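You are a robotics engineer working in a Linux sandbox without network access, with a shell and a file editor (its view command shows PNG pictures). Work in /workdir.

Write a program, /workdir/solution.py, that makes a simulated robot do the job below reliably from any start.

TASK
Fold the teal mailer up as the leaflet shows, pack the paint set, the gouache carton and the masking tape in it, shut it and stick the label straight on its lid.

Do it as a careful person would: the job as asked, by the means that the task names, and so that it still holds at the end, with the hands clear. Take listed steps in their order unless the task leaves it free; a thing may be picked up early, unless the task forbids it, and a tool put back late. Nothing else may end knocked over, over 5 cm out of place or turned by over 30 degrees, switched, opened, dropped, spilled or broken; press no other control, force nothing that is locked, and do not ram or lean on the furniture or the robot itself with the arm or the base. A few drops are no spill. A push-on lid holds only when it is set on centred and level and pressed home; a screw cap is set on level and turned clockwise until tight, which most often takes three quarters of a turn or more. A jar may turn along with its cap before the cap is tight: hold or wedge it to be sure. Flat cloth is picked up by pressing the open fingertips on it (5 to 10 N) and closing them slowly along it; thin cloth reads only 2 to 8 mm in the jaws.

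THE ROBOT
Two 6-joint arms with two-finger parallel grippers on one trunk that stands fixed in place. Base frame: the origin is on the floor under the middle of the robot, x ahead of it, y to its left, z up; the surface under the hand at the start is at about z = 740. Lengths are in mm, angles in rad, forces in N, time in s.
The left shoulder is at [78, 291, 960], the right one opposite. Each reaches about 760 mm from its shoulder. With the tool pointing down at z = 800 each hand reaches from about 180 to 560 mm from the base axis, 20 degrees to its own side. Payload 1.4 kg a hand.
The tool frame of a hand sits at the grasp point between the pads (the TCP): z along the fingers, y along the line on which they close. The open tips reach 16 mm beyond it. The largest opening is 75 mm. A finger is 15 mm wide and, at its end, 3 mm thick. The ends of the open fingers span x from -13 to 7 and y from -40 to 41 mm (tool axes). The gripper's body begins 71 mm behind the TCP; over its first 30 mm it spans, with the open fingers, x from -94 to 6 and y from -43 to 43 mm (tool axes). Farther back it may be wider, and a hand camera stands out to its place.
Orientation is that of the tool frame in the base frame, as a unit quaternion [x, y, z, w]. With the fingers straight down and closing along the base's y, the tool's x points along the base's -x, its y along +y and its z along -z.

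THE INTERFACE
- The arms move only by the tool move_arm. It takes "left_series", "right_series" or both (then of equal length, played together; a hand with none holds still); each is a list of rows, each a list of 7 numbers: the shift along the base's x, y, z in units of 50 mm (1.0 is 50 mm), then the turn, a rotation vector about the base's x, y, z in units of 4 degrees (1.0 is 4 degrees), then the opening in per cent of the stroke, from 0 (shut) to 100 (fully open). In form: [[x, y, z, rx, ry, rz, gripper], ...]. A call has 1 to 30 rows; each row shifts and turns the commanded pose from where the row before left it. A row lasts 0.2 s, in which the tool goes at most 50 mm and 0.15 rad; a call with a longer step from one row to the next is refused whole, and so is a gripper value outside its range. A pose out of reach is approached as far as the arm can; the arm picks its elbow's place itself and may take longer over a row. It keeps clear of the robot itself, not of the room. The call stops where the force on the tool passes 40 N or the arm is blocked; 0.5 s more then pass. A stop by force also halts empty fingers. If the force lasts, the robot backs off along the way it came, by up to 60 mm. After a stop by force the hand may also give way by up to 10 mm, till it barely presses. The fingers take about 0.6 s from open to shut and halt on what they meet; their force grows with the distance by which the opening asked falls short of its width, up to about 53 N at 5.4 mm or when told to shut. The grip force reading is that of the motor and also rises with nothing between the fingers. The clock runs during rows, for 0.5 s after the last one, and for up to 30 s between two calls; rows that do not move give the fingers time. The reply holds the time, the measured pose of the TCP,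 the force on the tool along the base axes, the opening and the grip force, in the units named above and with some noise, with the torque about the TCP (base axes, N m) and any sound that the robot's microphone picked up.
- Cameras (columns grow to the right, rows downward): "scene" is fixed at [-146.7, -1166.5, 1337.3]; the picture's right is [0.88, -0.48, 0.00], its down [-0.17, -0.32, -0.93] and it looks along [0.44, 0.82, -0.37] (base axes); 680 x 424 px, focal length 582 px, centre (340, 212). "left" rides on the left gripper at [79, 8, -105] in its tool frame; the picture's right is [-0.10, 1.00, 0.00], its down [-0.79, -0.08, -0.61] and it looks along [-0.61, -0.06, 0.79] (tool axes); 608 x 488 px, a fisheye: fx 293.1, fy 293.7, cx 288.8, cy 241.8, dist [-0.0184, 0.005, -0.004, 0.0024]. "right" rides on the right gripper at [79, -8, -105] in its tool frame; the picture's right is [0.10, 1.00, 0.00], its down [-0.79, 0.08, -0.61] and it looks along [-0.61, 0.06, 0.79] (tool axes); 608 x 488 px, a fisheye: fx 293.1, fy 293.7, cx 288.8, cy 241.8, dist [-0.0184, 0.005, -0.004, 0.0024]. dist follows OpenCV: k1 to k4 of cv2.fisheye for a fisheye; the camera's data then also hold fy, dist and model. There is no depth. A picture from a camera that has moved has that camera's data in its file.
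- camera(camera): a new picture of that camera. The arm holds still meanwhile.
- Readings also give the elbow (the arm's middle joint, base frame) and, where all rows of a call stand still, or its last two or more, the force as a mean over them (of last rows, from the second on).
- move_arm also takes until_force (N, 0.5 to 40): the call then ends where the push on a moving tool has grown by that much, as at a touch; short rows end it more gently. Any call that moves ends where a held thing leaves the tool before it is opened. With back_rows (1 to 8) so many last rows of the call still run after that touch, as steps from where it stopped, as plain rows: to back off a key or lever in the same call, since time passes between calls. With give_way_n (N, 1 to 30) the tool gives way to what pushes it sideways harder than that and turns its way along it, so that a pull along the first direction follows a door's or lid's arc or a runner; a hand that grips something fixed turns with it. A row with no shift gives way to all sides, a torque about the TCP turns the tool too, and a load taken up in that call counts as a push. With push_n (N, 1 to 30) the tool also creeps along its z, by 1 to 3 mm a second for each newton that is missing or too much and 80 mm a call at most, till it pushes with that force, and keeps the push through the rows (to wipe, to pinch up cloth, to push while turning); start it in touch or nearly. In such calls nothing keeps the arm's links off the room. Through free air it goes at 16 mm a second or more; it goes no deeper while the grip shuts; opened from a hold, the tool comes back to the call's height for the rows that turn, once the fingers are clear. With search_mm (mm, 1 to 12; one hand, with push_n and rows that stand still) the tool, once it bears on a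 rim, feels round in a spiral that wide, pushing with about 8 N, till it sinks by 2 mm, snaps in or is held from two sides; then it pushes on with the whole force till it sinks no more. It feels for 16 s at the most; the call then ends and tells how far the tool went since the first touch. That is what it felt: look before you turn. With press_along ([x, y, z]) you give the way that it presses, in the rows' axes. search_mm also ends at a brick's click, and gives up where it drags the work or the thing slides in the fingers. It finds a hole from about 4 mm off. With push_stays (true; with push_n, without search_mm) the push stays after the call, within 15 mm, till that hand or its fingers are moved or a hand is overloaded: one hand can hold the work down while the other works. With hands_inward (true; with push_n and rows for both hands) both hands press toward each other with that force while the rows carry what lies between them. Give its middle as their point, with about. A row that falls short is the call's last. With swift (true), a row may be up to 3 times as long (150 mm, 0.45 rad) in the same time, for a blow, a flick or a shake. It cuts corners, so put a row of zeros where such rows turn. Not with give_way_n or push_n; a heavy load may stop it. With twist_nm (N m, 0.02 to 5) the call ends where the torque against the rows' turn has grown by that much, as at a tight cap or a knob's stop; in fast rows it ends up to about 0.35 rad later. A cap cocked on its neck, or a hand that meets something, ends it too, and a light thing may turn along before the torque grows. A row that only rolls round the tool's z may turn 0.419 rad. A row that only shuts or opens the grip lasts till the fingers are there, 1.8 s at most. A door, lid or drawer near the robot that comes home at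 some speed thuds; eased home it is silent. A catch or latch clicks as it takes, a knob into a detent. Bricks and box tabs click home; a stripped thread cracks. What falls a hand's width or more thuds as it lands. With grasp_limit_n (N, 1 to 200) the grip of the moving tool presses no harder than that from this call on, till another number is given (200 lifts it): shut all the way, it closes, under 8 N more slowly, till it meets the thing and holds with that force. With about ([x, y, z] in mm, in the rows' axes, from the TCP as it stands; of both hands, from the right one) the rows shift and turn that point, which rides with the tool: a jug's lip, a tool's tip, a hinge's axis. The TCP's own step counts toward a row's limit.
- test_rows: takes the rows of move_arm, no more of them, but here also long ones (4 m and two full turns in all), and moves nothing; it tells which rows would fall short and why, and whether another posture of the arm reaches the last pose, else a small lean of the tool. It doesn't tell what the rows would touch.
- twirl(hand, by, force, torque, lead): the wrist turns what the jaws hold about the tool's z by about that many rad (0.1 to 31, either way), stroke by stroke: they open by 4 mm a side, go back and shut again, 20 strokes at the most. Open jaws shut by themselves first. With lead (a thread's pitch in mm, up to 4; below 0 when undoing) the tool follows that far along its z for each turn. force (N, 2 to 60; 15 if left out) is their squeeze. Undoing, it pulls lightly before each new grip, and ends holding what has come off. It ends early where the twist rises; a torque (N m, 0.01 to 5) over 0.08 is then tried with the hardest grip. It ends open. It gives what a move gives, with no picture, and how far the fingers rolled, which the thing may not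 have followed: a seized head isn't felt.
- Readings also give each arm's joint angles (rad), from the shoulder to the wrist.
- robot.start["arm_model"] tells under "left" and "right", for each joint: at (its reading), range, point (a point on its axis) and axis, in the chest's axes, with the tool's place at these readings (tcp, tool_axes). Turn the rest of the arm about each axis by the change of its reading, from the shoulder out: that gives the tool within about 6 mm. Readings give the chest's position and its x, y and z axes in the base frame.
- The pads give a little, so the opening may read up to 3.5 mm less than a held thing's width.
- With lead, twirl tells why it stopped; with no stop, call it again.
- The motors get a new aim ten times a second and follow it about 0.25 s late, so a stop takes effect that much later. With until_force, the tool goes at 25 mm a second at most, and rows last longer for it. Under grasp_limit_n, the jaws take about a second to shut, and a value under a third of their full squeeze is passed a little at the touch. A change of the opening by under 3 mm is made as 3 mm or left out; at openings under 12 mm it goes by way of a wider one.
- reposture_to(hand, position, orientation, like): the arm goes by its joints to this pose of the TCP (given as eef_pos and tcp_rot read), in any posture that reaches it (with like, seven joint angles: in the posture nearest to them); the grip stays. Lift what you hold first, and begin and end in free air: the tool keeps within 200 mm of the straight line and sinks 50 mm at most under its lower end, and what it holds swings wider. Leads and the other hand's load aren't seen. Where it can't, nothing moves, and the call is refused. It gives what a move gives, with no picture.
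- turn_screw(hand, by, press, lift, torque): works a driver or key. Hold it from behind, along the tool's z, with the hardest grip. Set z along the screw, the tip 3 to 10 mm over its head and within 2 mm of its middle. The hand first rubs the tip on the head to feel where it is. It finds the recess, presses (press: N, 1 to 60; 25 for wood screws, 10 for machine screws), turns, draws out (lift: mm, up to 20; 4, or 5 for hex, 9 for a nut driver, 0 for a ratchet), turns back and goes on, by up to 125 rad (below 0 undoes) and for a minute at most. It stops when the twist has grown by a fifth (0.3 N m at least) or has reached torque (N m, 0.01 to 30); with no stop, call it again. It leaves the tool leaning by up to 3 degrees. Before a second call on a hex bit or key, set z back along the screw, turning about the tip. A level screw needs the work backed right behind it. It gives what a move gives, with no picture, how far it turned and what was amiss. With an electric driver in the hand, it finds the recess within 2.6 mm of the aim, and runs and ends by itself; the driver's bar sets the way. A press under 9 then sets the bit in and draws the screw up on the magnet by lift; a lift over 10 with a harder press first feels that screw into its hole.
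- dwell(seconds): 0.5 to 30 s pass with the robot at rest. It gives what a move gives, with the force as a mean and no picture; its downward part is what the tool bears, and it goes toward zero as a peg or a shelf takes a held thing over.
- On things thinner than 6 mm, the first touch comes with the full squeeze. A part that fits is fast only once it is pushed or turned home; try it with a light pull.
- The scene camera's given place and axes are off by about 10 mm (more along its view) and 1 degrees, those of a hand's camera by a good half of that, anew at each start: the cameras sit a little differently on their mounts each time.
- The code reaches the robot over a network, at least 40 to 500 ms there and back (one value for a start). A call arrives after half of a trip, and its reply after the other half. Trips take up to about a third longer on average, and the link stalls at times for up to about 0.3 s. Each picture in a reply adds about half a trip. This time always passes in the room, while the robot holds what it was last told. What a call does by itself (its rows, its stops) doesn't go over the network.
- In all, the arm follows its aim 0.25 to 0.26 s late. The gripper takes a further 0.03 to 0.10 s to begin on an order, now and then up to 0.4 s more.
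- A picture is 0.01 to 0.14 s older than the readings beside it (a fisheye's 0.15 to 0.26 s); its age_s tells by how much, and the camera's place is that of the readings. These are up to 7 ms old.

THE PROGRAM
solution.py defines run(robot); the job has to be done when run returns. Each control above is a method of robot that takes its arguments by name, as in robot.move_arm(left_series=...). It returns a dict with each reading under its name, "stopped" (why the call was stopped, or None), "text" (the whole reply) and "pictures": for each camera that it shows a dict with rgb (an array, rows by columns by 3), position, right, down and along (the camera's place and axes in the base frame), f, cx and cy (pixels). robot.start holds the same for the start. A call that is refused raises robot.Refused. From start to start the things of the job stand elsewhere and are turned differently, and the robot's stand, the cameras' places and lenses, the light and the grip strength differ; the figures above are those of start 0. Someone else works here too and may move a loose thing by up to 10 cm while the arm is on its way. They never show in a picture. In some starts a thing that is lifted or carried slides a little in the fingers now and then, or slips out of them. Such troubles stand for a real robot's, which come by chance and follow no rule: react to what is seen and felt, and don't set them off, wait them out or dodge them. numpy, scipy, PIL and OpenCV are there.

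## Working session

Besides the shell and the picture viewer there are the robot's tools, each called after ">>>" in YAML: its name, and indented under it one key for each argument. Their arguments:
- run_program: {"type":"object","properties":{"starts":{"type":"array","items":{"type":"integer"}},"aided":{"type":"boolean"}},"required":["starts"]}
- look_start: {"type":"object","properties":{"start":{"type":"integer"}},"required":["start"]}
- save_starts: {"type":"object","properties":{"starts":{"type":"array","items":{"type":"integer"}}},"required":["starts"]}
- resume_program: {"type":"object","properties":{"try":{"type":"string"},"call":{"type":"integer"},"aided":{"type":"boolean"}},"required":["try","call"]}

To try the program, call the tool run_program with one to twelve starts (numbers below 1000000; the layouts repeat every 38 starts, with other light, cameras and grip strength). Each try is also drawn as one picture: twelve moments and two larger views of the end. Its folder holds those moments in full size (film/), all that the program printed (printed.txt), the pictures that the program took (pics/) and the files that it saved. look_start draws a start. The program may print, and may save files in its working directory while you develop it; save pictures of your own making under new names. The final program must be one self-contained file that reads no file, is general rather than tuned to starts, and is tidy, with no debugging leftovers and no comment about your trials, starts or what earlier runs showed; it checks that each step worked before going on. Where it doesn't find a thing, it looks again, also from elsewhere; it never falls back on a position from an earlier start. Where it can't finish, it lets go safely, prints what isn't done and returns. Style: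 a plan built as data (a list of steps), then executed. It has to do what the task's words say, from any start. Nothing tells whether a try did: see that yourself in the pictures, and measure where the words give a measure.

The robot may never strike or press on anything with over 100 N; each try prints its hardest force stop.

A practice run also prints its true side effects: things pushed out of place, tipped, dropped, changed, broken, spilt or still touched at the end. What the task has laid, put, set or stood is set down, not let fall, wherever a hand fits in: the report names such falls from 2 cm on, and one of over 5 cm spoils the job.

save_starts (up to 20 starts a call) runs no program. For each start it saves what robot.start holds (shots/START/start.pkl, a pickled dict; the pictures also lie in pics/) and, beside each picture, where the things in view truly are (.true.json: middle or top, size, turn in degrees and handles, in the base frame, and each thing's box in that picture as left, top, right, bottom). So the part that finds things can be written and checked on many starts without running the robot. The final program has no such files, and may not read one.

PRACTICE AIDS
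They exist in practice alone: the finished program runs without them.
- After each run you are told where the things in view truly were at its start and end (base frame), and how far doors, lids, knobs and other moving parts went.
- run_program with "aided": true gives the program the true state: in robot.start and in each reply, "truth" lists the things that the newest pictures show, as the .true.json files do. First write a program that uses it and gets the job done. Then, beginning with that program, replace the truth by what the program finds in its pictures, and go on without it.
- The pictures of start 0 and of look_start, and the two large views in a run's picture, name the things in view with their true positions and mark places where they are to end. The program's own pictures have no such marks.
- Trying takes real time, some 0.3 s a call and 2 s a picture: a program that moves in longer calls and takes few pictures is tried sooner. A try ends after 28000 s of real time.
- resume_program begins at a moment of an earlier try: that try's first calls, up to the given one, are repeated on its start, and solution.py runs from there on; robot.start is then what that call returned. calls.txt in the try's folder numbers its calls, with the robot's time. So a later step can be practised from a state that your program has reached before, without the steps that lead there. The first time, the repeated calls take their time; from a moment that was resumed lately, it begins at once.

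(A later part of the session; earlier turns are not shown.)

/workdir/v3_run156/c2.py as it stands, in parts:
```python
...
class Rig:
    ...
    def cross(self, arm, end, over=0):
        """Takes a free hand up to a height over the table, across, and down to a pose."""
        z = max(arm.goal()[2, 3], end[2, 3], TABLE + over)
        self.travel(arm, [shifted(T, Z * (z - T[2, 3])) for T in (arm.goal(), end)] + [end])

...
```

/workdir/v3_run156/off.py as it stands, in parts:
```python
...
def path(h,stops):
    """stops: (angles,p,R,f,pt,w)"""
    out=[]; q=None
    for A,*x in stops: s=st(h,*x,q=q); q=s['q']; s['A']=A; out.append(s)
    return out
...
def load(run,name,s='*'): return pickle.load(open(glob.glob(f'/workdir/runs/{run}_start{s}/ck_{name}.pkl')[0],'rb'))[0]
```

View /workdir/runs/166_start1900/film.png

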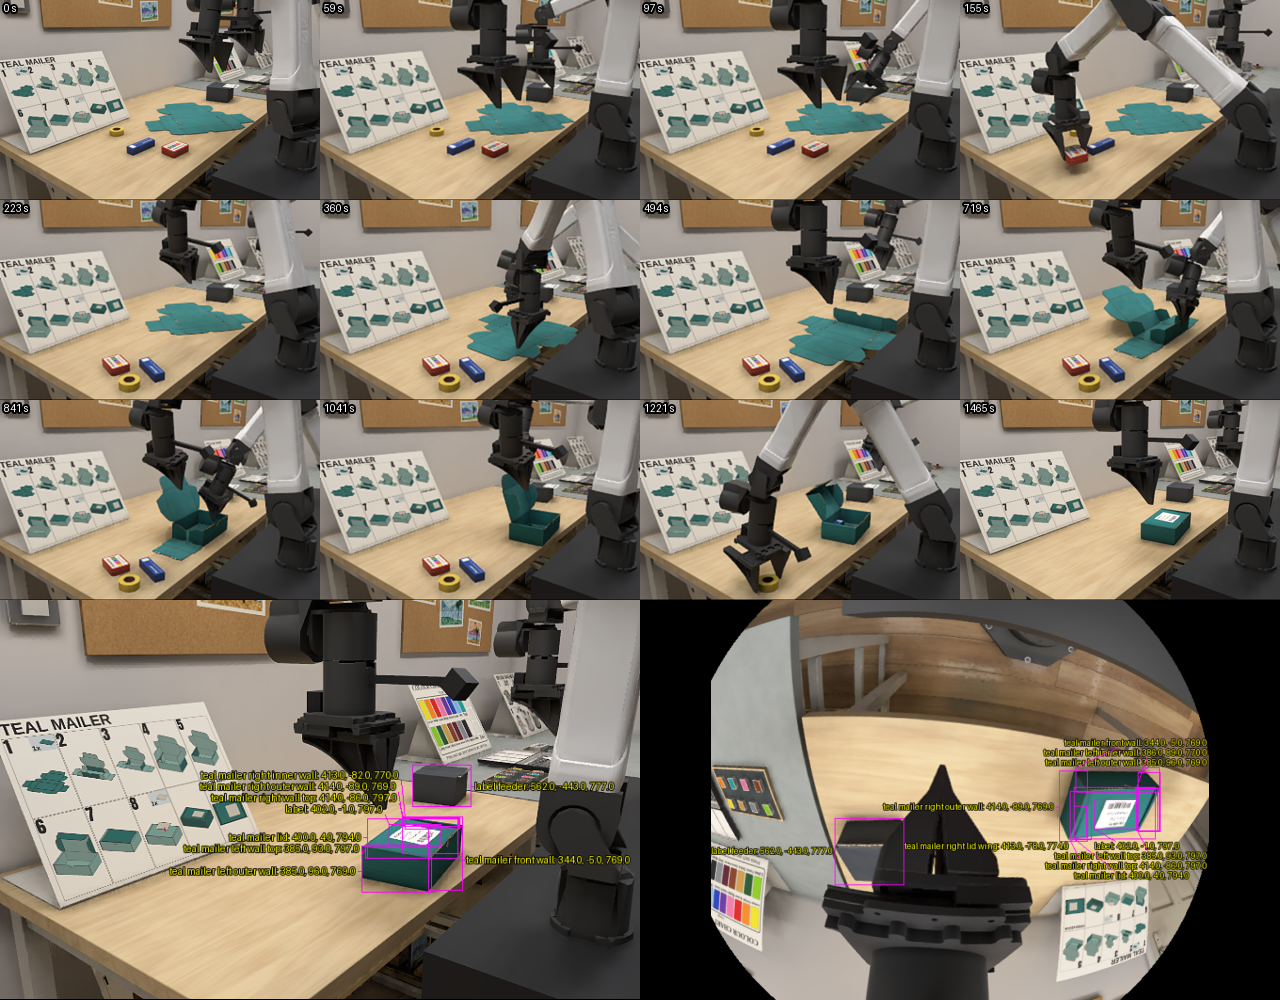

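View /workdir/runs/166_start1906/film.png

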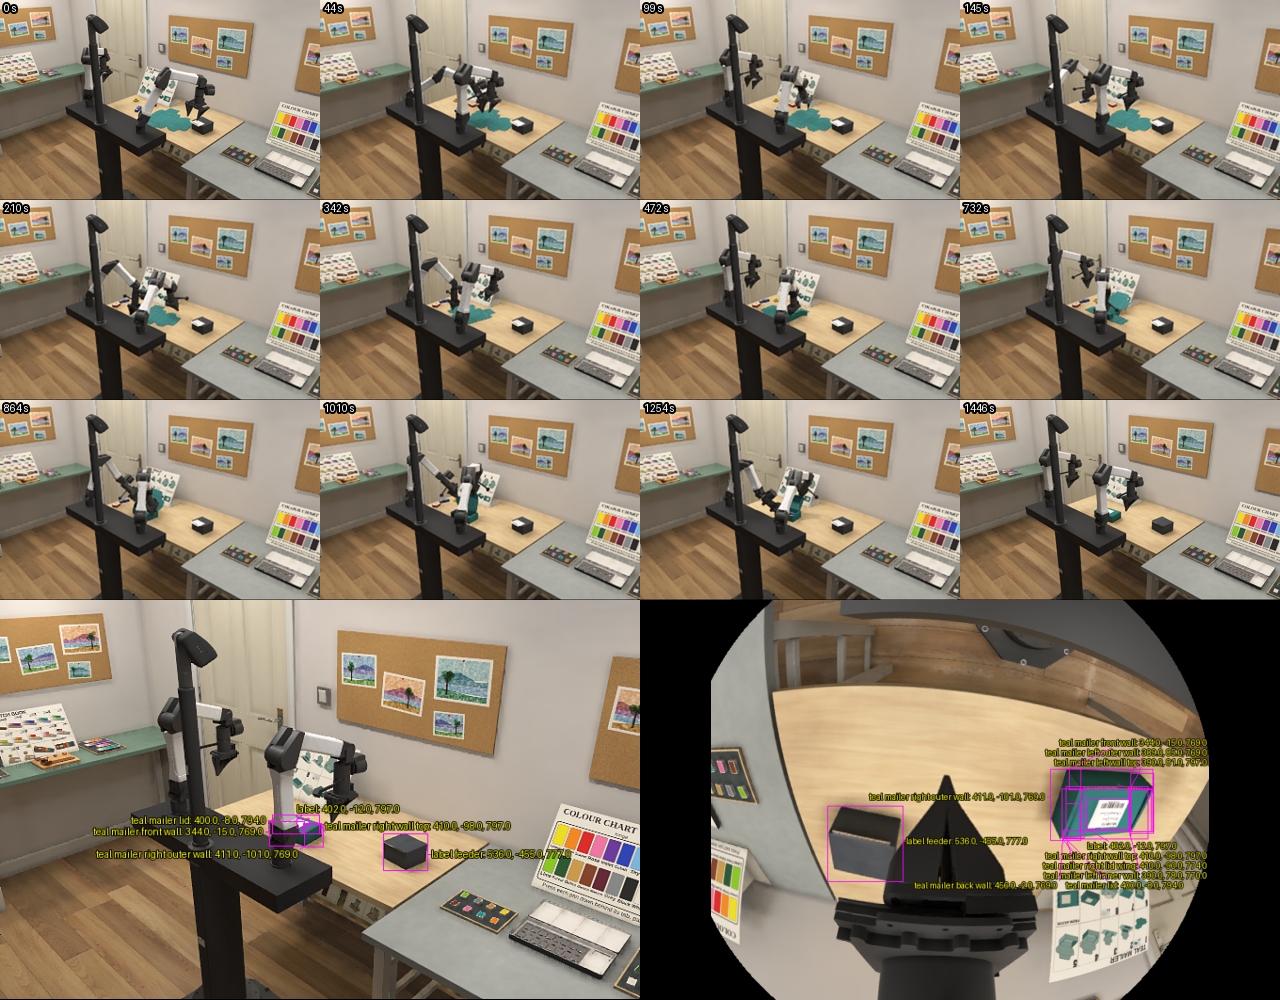

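View /workdir/runs/166_start1902/film.png

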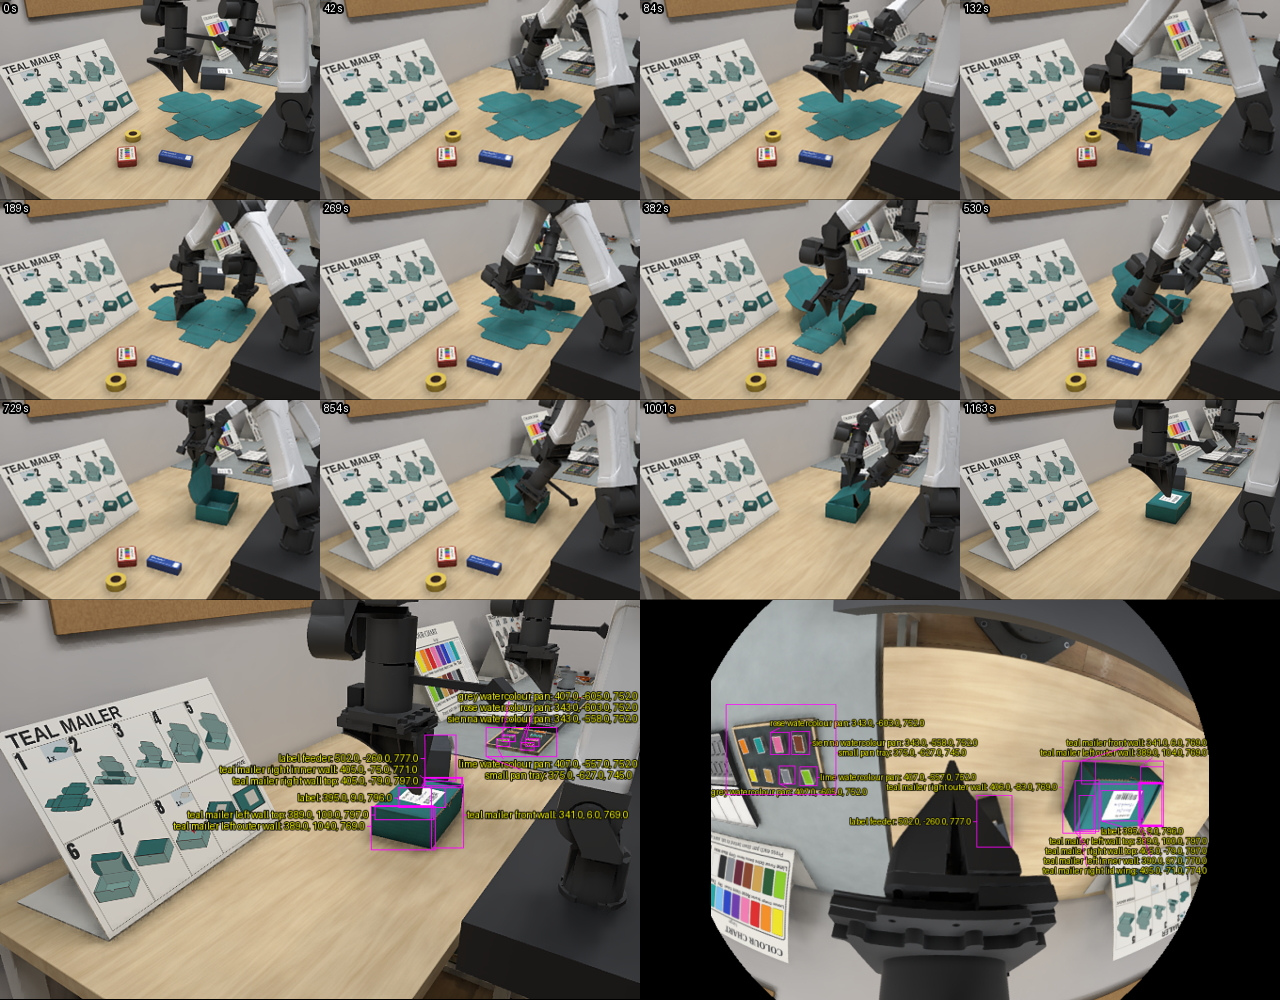

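```bash
cd /workdir/runs; ls 166_start1900 166_start1900/film; for d in 166_*; do echo "$d: $(cat $d/printed.txt | cut -c1-110 | tr '\n' '|')"; done
```

```text
166_start1900:
calls.txt
film
film.png
pics
printed.txt
solution.py

166_start1900/film:
00_0s.png
01_59s.png
02_97s.png
03_155s.png
04_223s.png
05_360s.png
06_494s.png
07_719s.png
08_841s.png
09_1041s.png
10_1221s.png
11_1465s.png
166_start1900: raise the front wall: the pad slid off the edge|pack the masking tape: stopped in row 2 (left hand): the held thing left the tool; the commanded pose is now t|
166_start1901: raise the front wall: the pad slid off the edge|
166_start1902: 
166_start1903: raise the front wall: the pad slid off the edge|
166_start1904: set the goods out of the way: the jaws shut to 0 mm on the gouache carton|raise the front wall: the pad slid off the edge|
166_start1905: 
166_start1906: raise the back wall: stopped in row 4 (right hand): the force on the tool passed its limit at 40 N (the readin|pack the gouache carton: stopped in row 1 (left hand): the held thing left the tool; the commanded pose is now|
166_start1907: 
166_start1908: 
166_start1909: raise the front wall: the pad slid off the edge|
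166_start1910: shut the lid: the flap is caught|
166_start1911: 
```

```bash
cd /workdir/runs; ls 166_start1900/pics | grep png | tail -22 | tr '\n' ' '; echo; ls 166_start1902/pics | grep png | tail -22 | tr '\n' ' '; echo; tail -5 166_start1900/calls.txt | cut -c1-160; cmp 166_start1900/solution.py ../solution.py && echo same
```

```text
513_left.png 519_right.png 530_right.png 532_left.png 539_right.png 546_right.png 548_left.png 565_left.png 572_right.png 579_right.png 580_right.png 617_right.png 618_left.png 620_right.png 626_left.png 630_left.png 632_left.png 634_left.png 636_left.png 638_left.png 657_left.png 659_right.png 
429_left.png 451_right.png 453_left.png 459_right.png 471_right.png 473_left.png 479_right.png 486_right.png 488_left.png 494_right.png 502_right.png 503_right.png 547_right.png 548_left.png 550_right.png 557_left.png 560_left.png 562_left.png 564_left.png 566_left.png 584_left.png 586_right.png 
601 1457.6 s move_arm
602 1458.6 s move_arm
603 1460.3 s move_arm
604 1462.2 s move_arm
605 1464.5 s move_arm
same
```

```bash
cd /workdir/runs; cat > /tmp/sheet.py <<'E'
import glob,os,json,sys,numpy as np,cv2
run=sys.argv[1]
def view(f,c,S=300):
    j=json.load(open(f[:-4]+'.json')); im=cv2.imread(f)
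    p=np.array(j['position']); R=np.array([j['right'],j['down'],j['along']])
    z=c-p; d=np.linalg.norm(z); z/=d; x=np.cross(z,[0,0,1.]); x/=np.linalg.norm(x); y=np.cross(z,x)
    u,v=np.meshgrid(np.linspace(-130,130,S),np.linspace(-130,130,S))
    P=(z*d+u[...,None]*x+v[...,None]*y)@R.T
    r=np.hypot(P[...,0],P[...,1]); th=np.arctan2(r,P[...,2])
    f_=j.get('f') or j.get('fx')
    return cv2.remap(im,(j['cx']+f_*th*P[...,0]/r).astype('f4'),(j['cy']+f_*th*P[...,1]/r).astype('f4'),cv2.INTER_CUBIC)
A=[];B=[]
for d in sorted(glob.glob(run+'_*')):
    fs=sorted([f for f in glob.glob(d+'/pics/*.png') if 'scene' not in f],key=lambda f:int(os.path.basename(f).split('_')[0]))
    n=[int(os.path.basename(f).split('_')[0]) for f in fs]
    k=[i for i in range(len(n)-18,len(n)-1) if n[i]-n[i-1]==1 and 'right' in fs[i] and 'right' in fs[i-1]]
    k=k[0] if k else len(n)-12
    a=view(fs[k],np.array([395,0,765.])); b=view(fs[-2],np.array([392,0,790.]))
    for im in a,b: cv2.putText(im,d[-4:],(4,18),0,.6,(0,0,255),2)
    A.append(a);B.append(b)
for L,nm in (A,'in'),(B,'end'):
    cv2.imwrite(f'/tmp/{run}_{nm}.png',np.vstack([np.hstack(L[i:i+4]) for i in range(0,12,4)]))
E
python /tmp/sheet.py 166
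```

```text
(no output)
```

View /tmp/166_in.png

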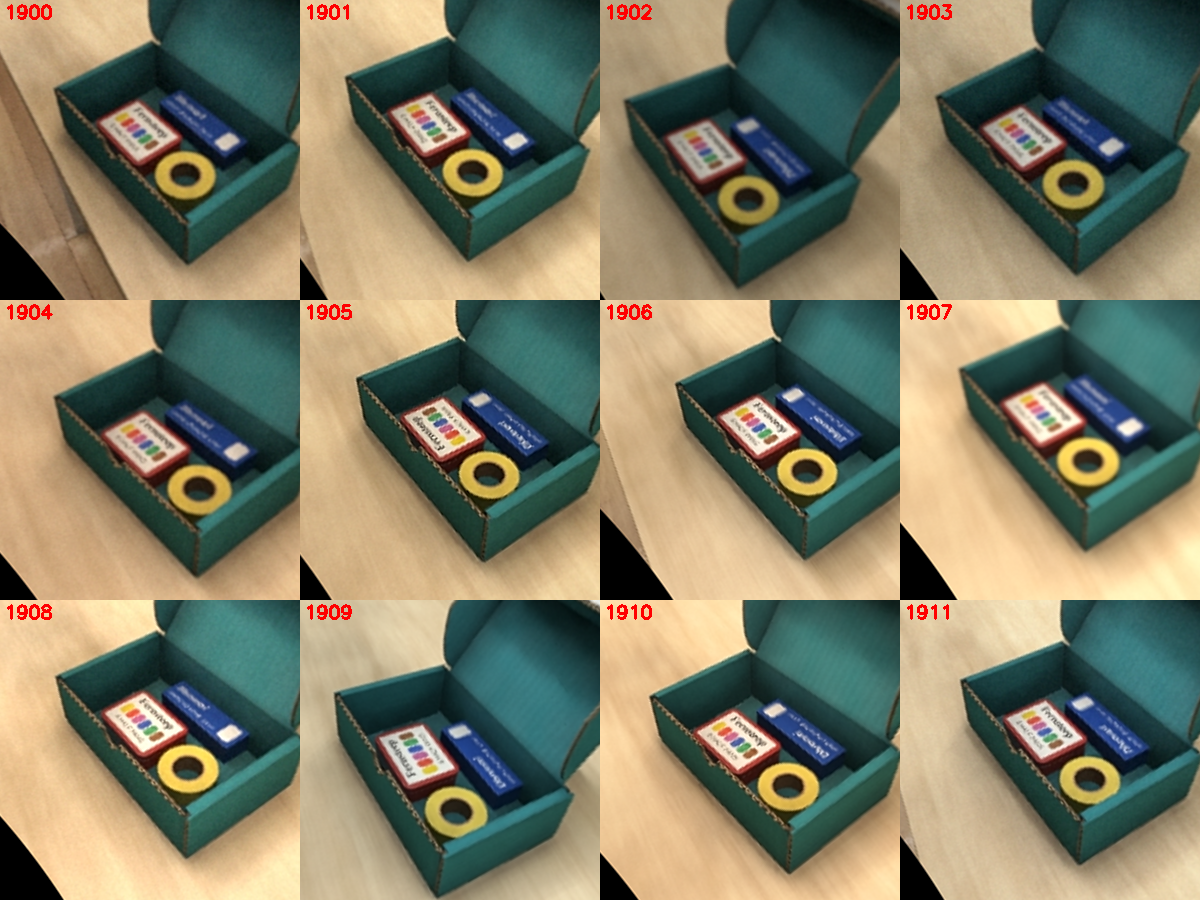

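View /tmp/166_end.png

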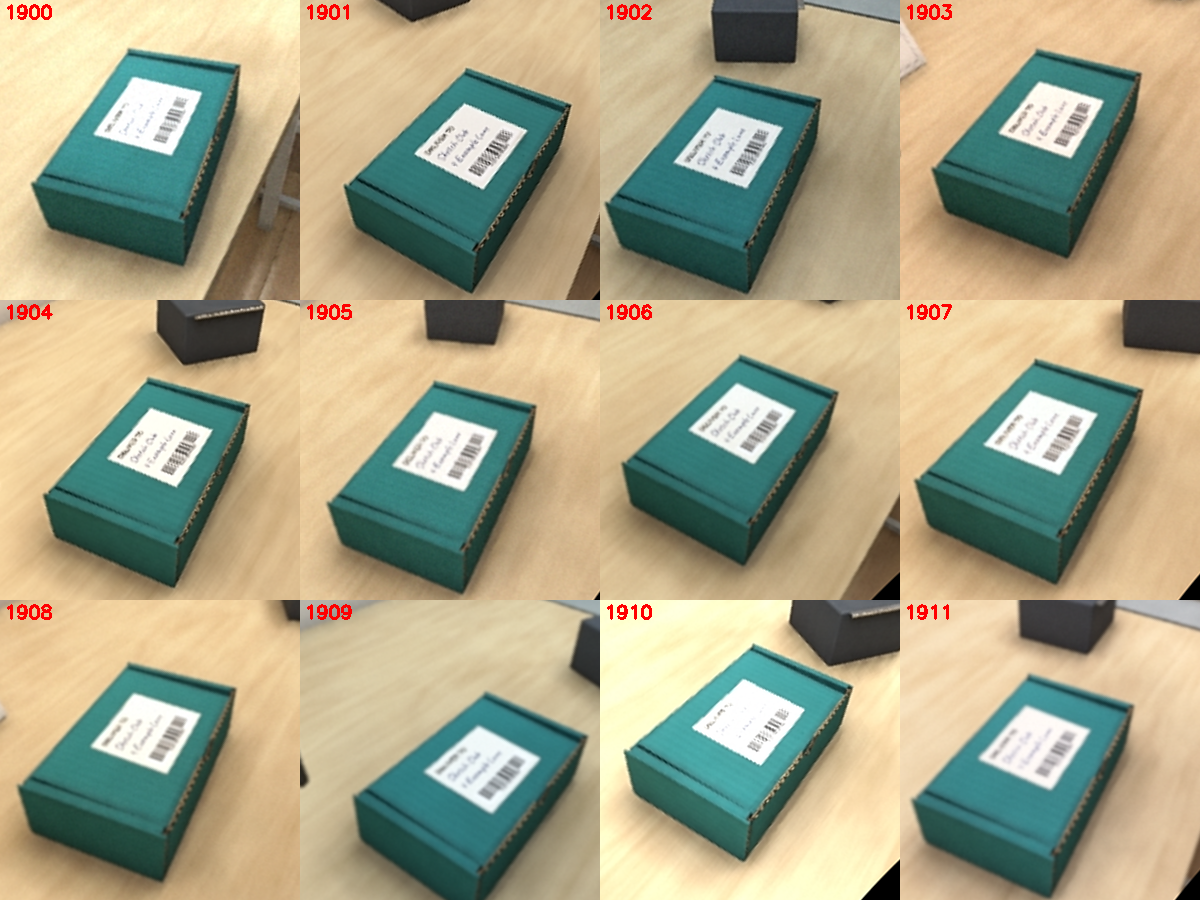

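>>> run_program:
  starts: [1912,1913,1914,1915,1916,1917,1918,1919,1920,1921,1922,1923]

```text
start 1912: the program ran to its end; ended at 1148 s after 539 calls; force stops 0; side effects: none; picture: runs/167_start1912/film.png
truly, at the start (base frame, mm): teal mailer middle [341.0, -79.0, 741.0], turned -76.0 degrees; paint set middle [486.0, 317.0, 750.0], turned -20.0 degrees; teal mailer inside top [345.0, -78.0, 743.0], turned -76.0 degrees; gouache carton middle [497.0, 200.0, 751.0], turned -59.0 degrees; masking tape middle [398.0, 152.0, 749.0], turned 3.0 degrees; label middle [448.0, -336.0, 815.0], turned -80.0 degrees; teal mailer left inner wall middle [299.0, 98.0, 741.0], turned to 0.0 degrees (shut 90.0, open 0.0); teal mailer front wall middle [260.0, -99.0, 741.0], turned to 0.0 degrees (shut 90.0, open 0.0); teal mailer right front ear middle [288.0, -210.0, 741.0], turned to -0.0 degrees (shut 90.0, open 0.0); teal mailer left wall top middle [306.0, 68.0, 741.0], turned to 0.0 degrees (shut 90.0, open 0.0); teal mailer left outer wall middle [313.0, 38.0, 741.0], turned to -0.0 degrees (shut 90.0, open 0.0); teal mailer right outer wall middle [370.0, -197.0, 741.0], turned to -0.0 degrees (shut 90.0, open 0.0); teal mailer left front ear middle [234.0, 13.0, 741.0], turned to -0.0 degrees (shut 90.0, open 0.0); teal mailer right wall top middle [377.0, -227.0, 741.0], turned to 0.0 degrees (shut 90.0, open 0.0); teal mailer right inner wall middle [384.0, -256.0, 741.0], turned to 0.0 degrees (shut 90.0, open 0.0); teal mailer left back ear middle [395.0, 52.0, 741.0], turned to 0.0 degrees (shut 90.0, open 0.0)
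truly, at the end (base frame, mm): label middle [393.0, -9.0, 796.0], turned -86.0 degrees; label feeder middle [497.0, -327.0, 777.0], turned -80.0 degrees; teal mailer right wall top middle [398.0, -98.0, 797.0], turned to 81.4 degrees (shut 90.0, open 0.0); teal mailer left wall top middle [381.0, 82.0, 797.0], turned to 81.8 degrees (shut 90.0, open 0.0); teal mailer right outer wall middle [398.0, -101.0, 769.0], turned to 89.6 degrees (shut 90.0, open 0.0); teal mailer right inner wall middle [397.0, -94.0, 771.0], turned to 97.8 degrees (shut 90.0, open 0.0); teal mailer left outer wall middle [381.0, 85.0, 769.0], turned to 89.5 degrees (shut 90.0, open 0.0); teal mailer left inner wall middle [382.0, 78.0, 770.0], turned to 97.4 degrees (shut 90.0, open 0.0); teal mailer left lid wing middle [382.0, 74.0, 774.0], turned to 88.9 degrees (shut 90.0, open 0.0); teal mailer front wall middle [333.0, -13.0, 769.0], turned to 89.3 degrees (shut 90.0, open 0.0); teal mailer tuck flap middle [336.0, -13.0, 768.0], turned to 88.3 degrees (shut 90.0, open 0.0); teal mailer lid middle [390.0, -8.0, 794.0], turned to 91.3 degrees (shut 90.0, open 0.0); sienna watercolour pan middle [293.0, -658.0, 752.0], turned -91.0 degrees; lime watercolour pan middle [357.0, -657.0, 752.0], turned -84.0 degrees; teal mailer back wall middle [445.0, -3.0, 769.0], turned to 91.1 degrees (shut 90.0, open 0.0); mailer leaflet middle [675.0, 289.0, 873.0], turned -88.0 degrees
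truly, parts that move: teal mailer left inner wall turns from 90 (shut) to 0 (open) degrees: 0 at the start, 0 to 103.5 on the way, 97.4 at the end; teal mailer front wall turns from 90 (shut) to 0 (open) degrees: 0 at the start, 0 to 160.7 on the way, 89.3 at the end; teal mailer right front ear turns from 90 (shut) to 0 (open) degrees: -0 at the start, -77 to 172 on the way, 89.5 at the end; teal mailer left wall top turns from 90 (shut) to 0 (open) degrees: 0 at the start, 0 to 99.2 on the way, 81.8 at the end; teal mailer left outer wall turns from 90 (shut) to 0 (open) degrees: -0 at the start, -0.6 to 90.5 on the way, 89.5 at the end; teal mailer right outer wall turns from 90 (shut) to 0 (open) degrees: -0 at the start, -0.3 to 90.6 on the way, 89.6 at the end; teal mailer left front ear turns from 90 (shut) to 0 (open) degrees: -0 at the start, -77 to 172 on the way, 89.5 at the end; teal mailer right wall top turns from 90 (shut) to 0 (open) degrees: 0 at the start, 0 to 98.5 on the way, 81.4 at the end

start 1913: the program ran to its end; ended at 1089 s after 535 calls; force stops 0; side effects: none; picture: runs/167_start1913/film.png
truly, at the start (base frame, mm): teal mailer middle [388.0, -89.0, 741.0], turned -87.0 degrees; paint set middle [575.0, 148.0, 750.0], turned 70.0 degrees; teal mailer inside top [392.0, -88.0, 743.0], turned -87.0 degrees; gouache carton middle [302.0, 331.0, 751.0], turned -3.0 degrees; masking tape middle [435.0, 272.0, 749.0], turned -115.0 degrees; label middle [300.0, -432.0, 815.0], turned -77.0 degrees; teal mailer front wall middle [304.0, -93.0, 741.0], turned to 0.0 degrees (shut 90.0, open 0.0); teal mailer right front ear middle [311.0, -208.0, 741.0], turned to -0.0 degrees (shut 90.0, open 0.0); teal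 mailer right outer wall middle [394.0, -209.0, 741.0], turned to -0.0 degrees (shut 90.0, open 0.0); teal mailer right wall top middle [396.0, -240.0, 741.0], turned to 0.0 degrees (shut 90.0, open 0.0); teal mailer right inner wall middle [398.0, -271.0, 741.0], turned to 0.0 degrees (shut 90.0, open 0.0); teal mailer left front ear middle [299.0, 22.0, 741.0], turned to -0.0 degrees (shut 90.0, open 0.0); teal mailer right back ear middle [476.0, -199.0, 741.0], turned to 0.0 degrees (shut 90.0, open 0.0); teal mailer back wall middle [472.0, -84.0, 741.0], turned to -0.0 degrees (shut 90.0, open 0.0); teal mailer left outer wall middle [381.0, 32.0, 741.0], turned to -0.0 degrees (shut 90.0, open 0.0); teal mailer left wall top middle [380.0, 63.0, 741.0], turned to 0.0 degrees (shut 90.0, open 0.0)
truly, at the end (base frame, mm): label middle [376.0, -12.0, 796.0], turned -91.0 degrees; label feeder middle [349.0, -421.0, 777.0], turned -77.0 degrees; teal mailer right wall top middle [375.0, -99.0, 797.0], turned to 81.4 degrees (shut 90.0, open 0.0); teal mailer left wall top middle [376.0, 82.0, 797.0], turned to 82.1 degrees (shut 90.0, open 0.0); teal mailer right outer wall middle [375.0, -102.0, 769.0], turned to 89.6 degrees (shut 90.0, open 0.0); teal mailer right inner wall middle [375.0, -95.0, 771.0], turned to 97.8 degrees (shut 90.0, open 0.0); teal mailer right lid wing middle [376.0, -91.0, 774.0], turned to 88.9 degrees (shut 90.0, open 0.0); teal mailer left outer wall middle [376.0, 85.0, 769.0], turned to 89.5 degrees (shut 90.0, open 0.0); teal mailer left inner wall middle [376.0, 78.0, 770.0], turned to 97.1 degrees (shut 90.0, open 0.0); teal mailer left lid wing middle [376.0, 74.0, 774.0], turned to 88.9 degrees (shut 90.0, open 0.0); teal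 mailer lid middle [376.0, -9.0, 794.0], turned to 91.1 degrees (shut 90.0, open 0.0); teal mailer front wall middle [319.0, -9.0, 769.0], turned to 89.3 degrees (shut 90.0, open 0.0); teal mailer tuck flap middle [322.0, -9.0, 768.0], turned to 88.8 degrees (shut 90.0, open 0.0); sienna watercolour pan middle [343.0, -658.0, 752.0], turned -91.0 degrees; teal mailer back wall middle [432.0, -9.0, 769.0], turned to 91.1 degrees (shut 90.0, open 0.0); lime watercolour pan middle [407.0, -657.0, 752.0], turned -84.0 degrees
truly, parts that move: teal mailer front wall turns from 90 (shut) to 0 (open) degrees: 0 at the start, 0 to 161 on the way, 89.3 at the end; teal mailer right front ear turns from 90 (shut) to 0 (open) degrees: -0 at the start, -78.1 to 172 on the way, 89.5 at the end; teal mailer right outer wall turns from 90 (shut) to 0 (open) degrees: -0 at the start, -1.1 to 90.5 on the way, 89.6 at the end; teal mailer right wall top turns from 90 (shut) to 0 (open) degrees: 0 at the start, 0 to 98.8 on the way, 81.4 at the end; teal mailer right inner wall turns from 90 (shut) to 0 (open) degrees: 0 at the start, 0 to 105.1 on the way, 97.8 at the end; teal mailer left front ear turns from 90 (shut) to 0 (open) degrees: -0 at the start, -78.1 to 172 on the way, 89.5 at the end; teal mailer right back ear turns from 90 (shut) to 0 (open) degrees: 0 at the start, -6.4 to 161.9 on the way, 89.5 at the end; teal mailer back wall turns from 90 (shut) to 0 (open) degrees: -0 at the start, -0 to 137.8 on the way, 91.1 at the end

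start 1914: the program ran to its end; ended at 1241 s after 543 calls; force stops 0; side effects: none; picture: runs/167_start1914/film.png
truly, at the start (base frame, mm): teal mailer middle [400.0, -90.0, 741.0], turned 50.0 degrees; paint set middle [395.0, 337.0, 750.0], turned -12.0 degrees; teal mailer inside top [397.0, -88.0, 743.0], turned 50.0 degrees; gouache carton middle [291.0, 214.0, 751.0], turned -11.0 degrees; masking tape middle [406.0, 232.0, 749.0], turned -64.0 degrees; label middle [545.0, -421.0, 815.0], turned -80.0 degrees; teal mailer left outer wall middle [322.0, -183.0, 741.0], turned to -0.0 degrees (shut 90.0, open 0.0); teal mailer left wall top middle [302.0, -207.0, 741.0], turned to 0.0 degrees (shut 90.0, open 0.0); teal mailer left front ear middle [389.0, -231.0, 741.0], turned to -0.0 degrees (shut 90.0, open 0.0); teal mailer left inner wall middle [282.0, -230.0, 741.0], turned to 0.0 degrees (shut 90.0, open 0.0); teal mailer left back ear middle [263.0, -125.0, 741.0], turned to 0.0 degrees (shut 90.0, open 0.0); teal mailer front wall middle [464.0, -144.0, 741.0], turned to 0.0 degrees (shut 90.0, open 0.0); teal mailer right lid wing middle [337.0, 96.0, 741.0], turned to 0.0 degrees (shut 90.0, open 0.0); teal mailer back wall middle [335.0, -36.0, 741.0], turned to -0.0 degrees (shut 90.0, open 0.0); teal mailer tuck flap middle [212.0, 68.0, 741.0], turned to -0.0 degrees (shut 90.0, open 0.0); teal mailer lid middle [272.0, 17.0, 741.0], turned to -0.0 degrees (shut 90.0, open 0.0)
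truly, at the end (base frame, mm): label middle [397.0, -6.0, 796.0], turned -87.0 degrees; teal mailer right wall top middle [402.0, -94.0, 797.0], turned to 81.2 degrees (shut 90.0, open 0.0); teal mailer left wall top middle [391.0, 86.0, 797.0], turned to 83.4 degrees (shut 90.0, open 0.0); teal mailer right outer wall middle [402.0, -97.0, 769.0], turned to 89.6 degrees (shut 90.0, open 0.0); teal mailer right inner wall middle [401.0, -90.0, 771.0], turned to 97.9 degrees (shut 90.0, open 0.0); teal mailer left outer wall middle [390.0, 89.0, 769.0], turned to 89.5 degrees (shut 90.0, open 0.0); teal mailer left inner wall middle [391.0, 82.0, 770.0], turned to 95.8 degrees (shut 90.0, open 0.0); teal mailer left lid wing middle [391.0, 78.0, 774.0], turned to 88.9 degrees (shut 90.0, open 0.0); teal mailer front wall middle [339.0, -7.0, 769.0], turned to 89.3 degrees (shut 90.0, open 0.0); teal mailer tuck flap middle [342.0, -7.0, 768.0], turned to 88.3 degrees (shut 90.0, open 0.0); label feeder middle [594.0, -412.0, 777.0], turned -80.0 degrees; teal mailer lid middle [397.0, -4.0, 794.0], turned to 91.3 degrees (shut 90.0, open 0.0); sienna watercolour pan middle [343.0, -658.0, 752.0], turned -91.0 degrees; lime watercolour pan middle [407.0, -657.0, 752.0], turned -84.0 degrees; teal mailer back wall middle [452.0, 0.0, 769.0], turned to 91.1 degrees (shut 90.0, open 0.0); mailer leaflet middle [671.0, 287.0, 873.0], turned -89.0 degrees
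truly, parts that move: teal mailer left outer wall turns from 90 (shut) to 0 (open) degrees: -0 at the start, -1 to 90.5 on the way, 89.5 at the end; teal mailer left wall top turns from 90 (shut) to 0 (open) degrees: 0 at the start, -0.3 to 99.1 on the way, 83.4 at the end; teal mailer left front ear turns from 90 (shut) to 0 (open) degrees: -0 at the start, -78 to 172 on the way, 89.5 at the end; teal mailer left inner wall turns from 90 (shut) to 0 (open) degrees: 0 at the start, -0.2 to 98.3 on the way, 95.8 at the end; teal mailer left back ear turns from 90 (shut) to 0 (open) degrees: 0 at the start, -8.8 to 171 on the way, 89.5 at the end; teal mailer front wall turns from 90 (shut) to 0 (open) degrees: 0 at the start, 0 to 160.9 on the way, 89.3 at the end; teal mailer right lid wing turns from 90 (shut) to 0 (open) degrees: 0 at the start, 0 to 156.9 on the way, 88.9 at the end; teal mailer back wall turns from 90 (shut) to 0 (open) degrees: -0 at the start, -0 to 139 on the way, 91.1 at the end

start 1915: the program ran to its end; ended at 1313 s after 557 calls; force stops 0; side effects: none; picture: runs/167_start1915/film.png
truly, at the start (base frame, mm): teal mailer middle [427.0, -109.0, 741.0], turned -76.0 degrees; paint set middle [312.0, 165.0, 750.0], turned -163.0 degrees; teal mailer inside top [431.0, -108.0, 743.0], turned -76.0 degrees; gouache carton middle [480.0, 156.0, 751.0], turned -40.0 degrees; masking tape middle [583.0, 140.0, 749.0], turned -175.0 degrees; label middle [428.0, -431.0, 815.0], turned -77.0 degrees; teal mailer right front ear middle [375.0, -240.0, 741.0], turned to -0.0 degrees (shut 90.0, open 0.0); teal mailer front wall middle [346.0, -129.0, 741.0], turned to 0.0 degrees (shut 90.0, open 0.0); teal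 mailer right outer wall middle [457.0, -227.0, 741.0], turned to -0.0 degrees (shut 90.0, open 0.0); teal mailer right wall top middle [464.0, -257.0, 741.0], turned to 0.0 degrees (shut 90.0, open 0.0); teal mailer right inner wall middle [471.0, -286.0, 741.0], turned to 0.0 degrees (shut 90.0, open 0.0); teal mailer left front ear middle [320.0, -18.0, 741.0], turned to -0.0 degrees (shut 90.0, open 0.0); teal mailer right back ear middle [535.0, -201.0, 741.0], turned to 0.0 degrees (shut 90.0, open 0.0); teal mailer back wall middle [509.0, -89.0, 741.0], turned to -0.0 degrees (shut 90.0, open 0.0); teal mailer left outer wall middle [398.0, 8.0, 741.0], turned to -0.0 degrees (shut 90.0, open 0.0); label feeder middle [477.0, -420.0, 777.0], turned -77.0 degrees
truly, at the end (base frame, mm): label middle [403.0, 7.0, 796.0], turned -86.0 degrees; label feeder middle [477.0, -420.0, 777.0], turned -77.0 degrees; teal mailer left wall top middle [395.0, 96.0, 797.0], turned to 82.6 degrees (shut 90.0, open 0.0); teal mailer right wall top middle [407.0, -84.0, 797.0], turned to 81.8 degrees (shut 90.0, open 0.0); teal mailer left outer wall middle [394.0, 99.0, 769.0], turned to 89.5 degrees (shut 90.0, open 0.0); teal mailer left inner wall middle [395.0, 92.0, 770.0], turned to 96.6 degrees (shut 90.0, open 0.0); teal mailer left lid wing middle [395.0, 88.0, 774.0], turned to 88.9 degrees (shut 90.0, open 0.0); teal mailer right outer wall middle [407.0, -87.0, 769.0], turned to 89.5 degrees (shut 90.0, open 0.0); teal mailer right inner wall middle [407.0, -80.0, 770.0], turned to 97.4 degrees (shut 90.0, open 0.0); teal mailer right lid wing middle [407.0, -76.0, 774.0], turned to 88.9 degrees (shut 90.0, open 0.0); teal mailer front wall middle [344.0,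 2.0, 769.0], turned to 89.4 degrees (shut 90.0, open 0.0); teal mailer lid middle [401.0, 6.0, 794.0], turned to 91.1 degrees (shut 90.0, open 0.0); teal mailer tuck flap middle [347.0, 2.0, 768.0], turned to 88.4 degrees (shut 90.0, open 0.0); teal mailer back wall middle [457.0, 10.0, 769.0], turned to 91.1 degrees (shut 90.0, open 0.0)
truly, parts that move: teal mailer right front ear turns from 90 (shut) to 0 (open) degrees: -0 at the start, -78.9 to 172 on the way, 89.5 at the end; teal mailer front wall turns from 90 (shut) to 0 (open) degrees: 0 at the start, 0 to 161.3 on the way, 89.4 at the end; teal mailer right outer wall turns from 90 (shut) to 0 (open) degrees: -0 at the start, -1.2 to 90.5 on the way, 89.5 at the end; teal mailer right wall top turns from 90 (shut) to 0 (open) degrees: 0 at the start, -0.2 to 98.9 on the way, 81.8 at the end; teal mailer right inner wall turns from 90 (shut) to 0 (open) degrees: 0 at the start, 0 to 110.2 on the way, 97.4 at the end; teal mailer left front ear turns from 90 (shut) to 0 (open) degrees: -0 at the start, -78.9 to 172 on the way, 89.5 at the end; teal mailer right back ear turns from 90 (shut) to 0 (open) degrees: 0 at the start, -8.5 to 161.7 on the way, 89.5 at the end; teal mailer back wall turns from 90 (shut) to 0 (open) degrees: -0 at the start, -0 to 138.8 on the way, 91.1 at the end
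raise the front wall: the pad slid off the edge

start 1916: the program ran to its end; ended at 1175 s after 552 calls; force stops 0; side effects: none; picture: runs/167_start1916/film.png
truly, at the start (base frame, mm): teal mailer middle [471.0, -19.0, 741.0], turned -116.0 degrees; paint set middle [502.0, 371.0, 750.0], turned 42.0 degrees; teal mailer inside top [474.0, -20.0, 743.0], turned -116.0 degrees; gouache carton middle [622.0, 231.0, 751.0], turned -58.0 degrees; masking tape middle [371.0, 413.0, 749.0], turned -160.0 degrees; label middle [517.0, -345.0, 815.0], turned -63.0 degrees; teal mailer right front ear middle [346.0, -85.0, 741.0], turned to -0.0 degrees (shut 90.0, open 0.0); teal mailer right wall top middle [403.0, -155.0, 741.0], turned to 0.0 degrees (shut 90.0, open 0.0); teal mailer right outer wall middle [417.0, -127.0, 741.0], turned to -0.0 degrees (shut 90.0, open 0.0); teal mailer right inner wall middle [390.0, -182.0, 741.0], turned to 0.0 degrees (shut 90.0, open 0.0); teal mailer front wall middle [396.0, 18.0, 741.0], turned to 0.0 degrees (shut 90.0, open 0.0); teal mailer right back ear middle [494.0, -158.0, 741.0], turned to 0.0 degrees (shut 90.0, open 0.0); teal mailer back wall middle [546.0, -56.0, 741.0], turned to -0.0 degrees (shut 90.0, open 0.0); teal mailer left front ear middle [447.0, 121.0, 741.0], turned to -0.0 degrees (shut 90.0, open 0.0); teal mailer right lid wing middle [576.0, -184.0, 741.0], turned to 0.0 degrees (shut 90.0, open 0.0); teal mailer left outer wall middle [524.0, 90.0, 741.0], turned to -0.0 degrees (shut 90.0, open 0.0)
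truly, at the end (base frame, mm): label middle [410.0, 3.0, 796.0], turned -83.0 degrees; teal mailer left wall top middle [398.0, 89.0, 797.0], turned to 81.9 degrees (shut 90.0, open 0.0); teal mailer right wall top middle [419.0, -90.0, 797.0], turned to 83.2 degrees (shut 90.0, open 0.0); teal mailer left outer wall middle [398.0, 93.0, 769.0], turned to 89.5 degrees (shut 90.0, open 0.0); teal mailer left inner wall middle [399.0, 86.0, 770.0], turned to 97.3 degrees (shut 90.0, open 0.0); teal mailer left lid wing middle [399.0, 82.0, 774.0], turned to 88.9 degrees (shut 90.0, open 0.0); teal mailer right outer wall middle [419.0, -93.0, 769.0], turned to 89.5 degrees (shut 90.0, open 0.0); teal mailer right inner wall middle [418.0, -86.0, 770.0], turned to 96.0 degrees (shut 90.0, open 0.0); teal mailer right lid wing middle [418.0, -82.0, 774.0], turned to 88.9 degrees (shut 90.0, open 0.0); label feeder middle [562.0, -323.0, 777.0], turned -63.0 degrees; sienna watercolour pan middle [443.0, -608.0, 752.0], turned -91.0 degrees; teal mailer front wall middle [352.0, -7.0, 769.0], turned to 89.3 degrees (shut 90.0, open 0.0); teal mailer tuck flap middle [355.0, -6.0, 768.0], turned to 88.3 degrees (shut 90.0, open 0.0); teal mailer lid middle [409.0, 0.0, 794.0], turned to 91.2 degrees (shut 90.0, open 0.0); lime watercolour pan middle [507.0, -607.0, 752.0], turned -84.0 degrees; rose watercolour pan middle [443.0, -654.0, 752.0], turned -90.0 degrees
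truly, parts that move: teal mailer right front ear turns from 90 (shut) to 0 (open) degrees: -0 at the start, -77.6 to 172 on the way, 89.5 at the end; teal mailer right wall top turns from 90 (shut) to 0 (open) degrees: 0 at the start, -0.3 to 98.9 on the way, 83.2 at the end; teal mailer right outer wall turns from 90 (shut) to 0 (open) degrees: -0 at the start, -1.1 to 90.5 on the way, 89.5 at the end; teal mailer right inner wall turns from 90 (shut) to 0 (open) degrees: 0 at the start, -0.3 to 107.3 on the way, 96 at the end; teal mailer front wall turns from 90 (shut) to 0 (open) degrees: 0 at the start, 0 to 160.9 on the way, 89.3 at the end; teal mailer right back ear turns from 90 (shut) to 0 (open) degrees: 0 at the start, -7.1 to 159.8 on the way, 89.5 at the end; teal mailer back wall turns from 90 (shut) to 0 (open) degrees: -0 at the start, -0 to 138.2 on the way, 91.2 at the end; teal mailer left front ear turns from 90 (shut) to 0 (open) degrees: -0 at the start, -77.6 to 172 on the way, 89.5 at the end
raise the front wall: the pad slid off the edge

start 1917: the program ran to its end; ended at 1188 s after 553 calls; force stops 0; side effects: none; picture: runs/167_start1917/film.png
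truly, at the start (base frame, mm): teal mailer middle [473.0, -176.0, 741.0], turned 29.0 degrees; paint set middle [318.0, 186.0, 750.0], turned -60.0 degrees; teal mailer inside top [471.0, -172.0, 743.0], turned 29.0 degrees; gouache carton middle [483.0, 159.0, 751.0], turned -123.0 degrees; masking tape middle [488.0, 296.0, 749.0], turned -81.0 degrees; label middle [433.0, -482.0, 815.0], turned -120.0 degrees; teal mailer left back ear middle [333.0, -159.0, 741.0], turned to 0.0 degrees (shut 90.0, open 0.0); teal mailer left outer wall middle [368.0, -235.0, 741.0], turned to -0.0 degrees (shut 90.0, open 0.0); teal mailer left wall top middle [341.0, -250.0, 741.0], turned to 0.0 degrees (shut 90.0, open 0.0); teal mailer tuck flap middle [354.0, 38.0, 741.0], turned to -0.0 degrees (shut 90.0, open 0.0); teal mailer left inner wall middle [314.0, -265.0, 741.0], turned to 0.0 degrees (shut 90.0, open 0.0); teal mailer left lid wing middle [303.0, -79.0, 741.0], turned to 0.0 degrees (shut 90.0, open 0.0); teal mailer back wall middle [432.0, -102.0, 741.0], turned to -0.0 degrees (shut 90.0, open 0.0); teal mailer left front ear middle [414.0, -304.0, 741.0], turned to -0.0 degrees (shut 90.0, open 0.0); teal mailer lid middle [392.0, -30.0, 741.0], turned to -0.0 degrees (shut 90.0, open 0.0); teal mailer front wall middle [514.0, -249.0, 741.0], turned to 0.0 degrees (shut 90.0, open 0.0)
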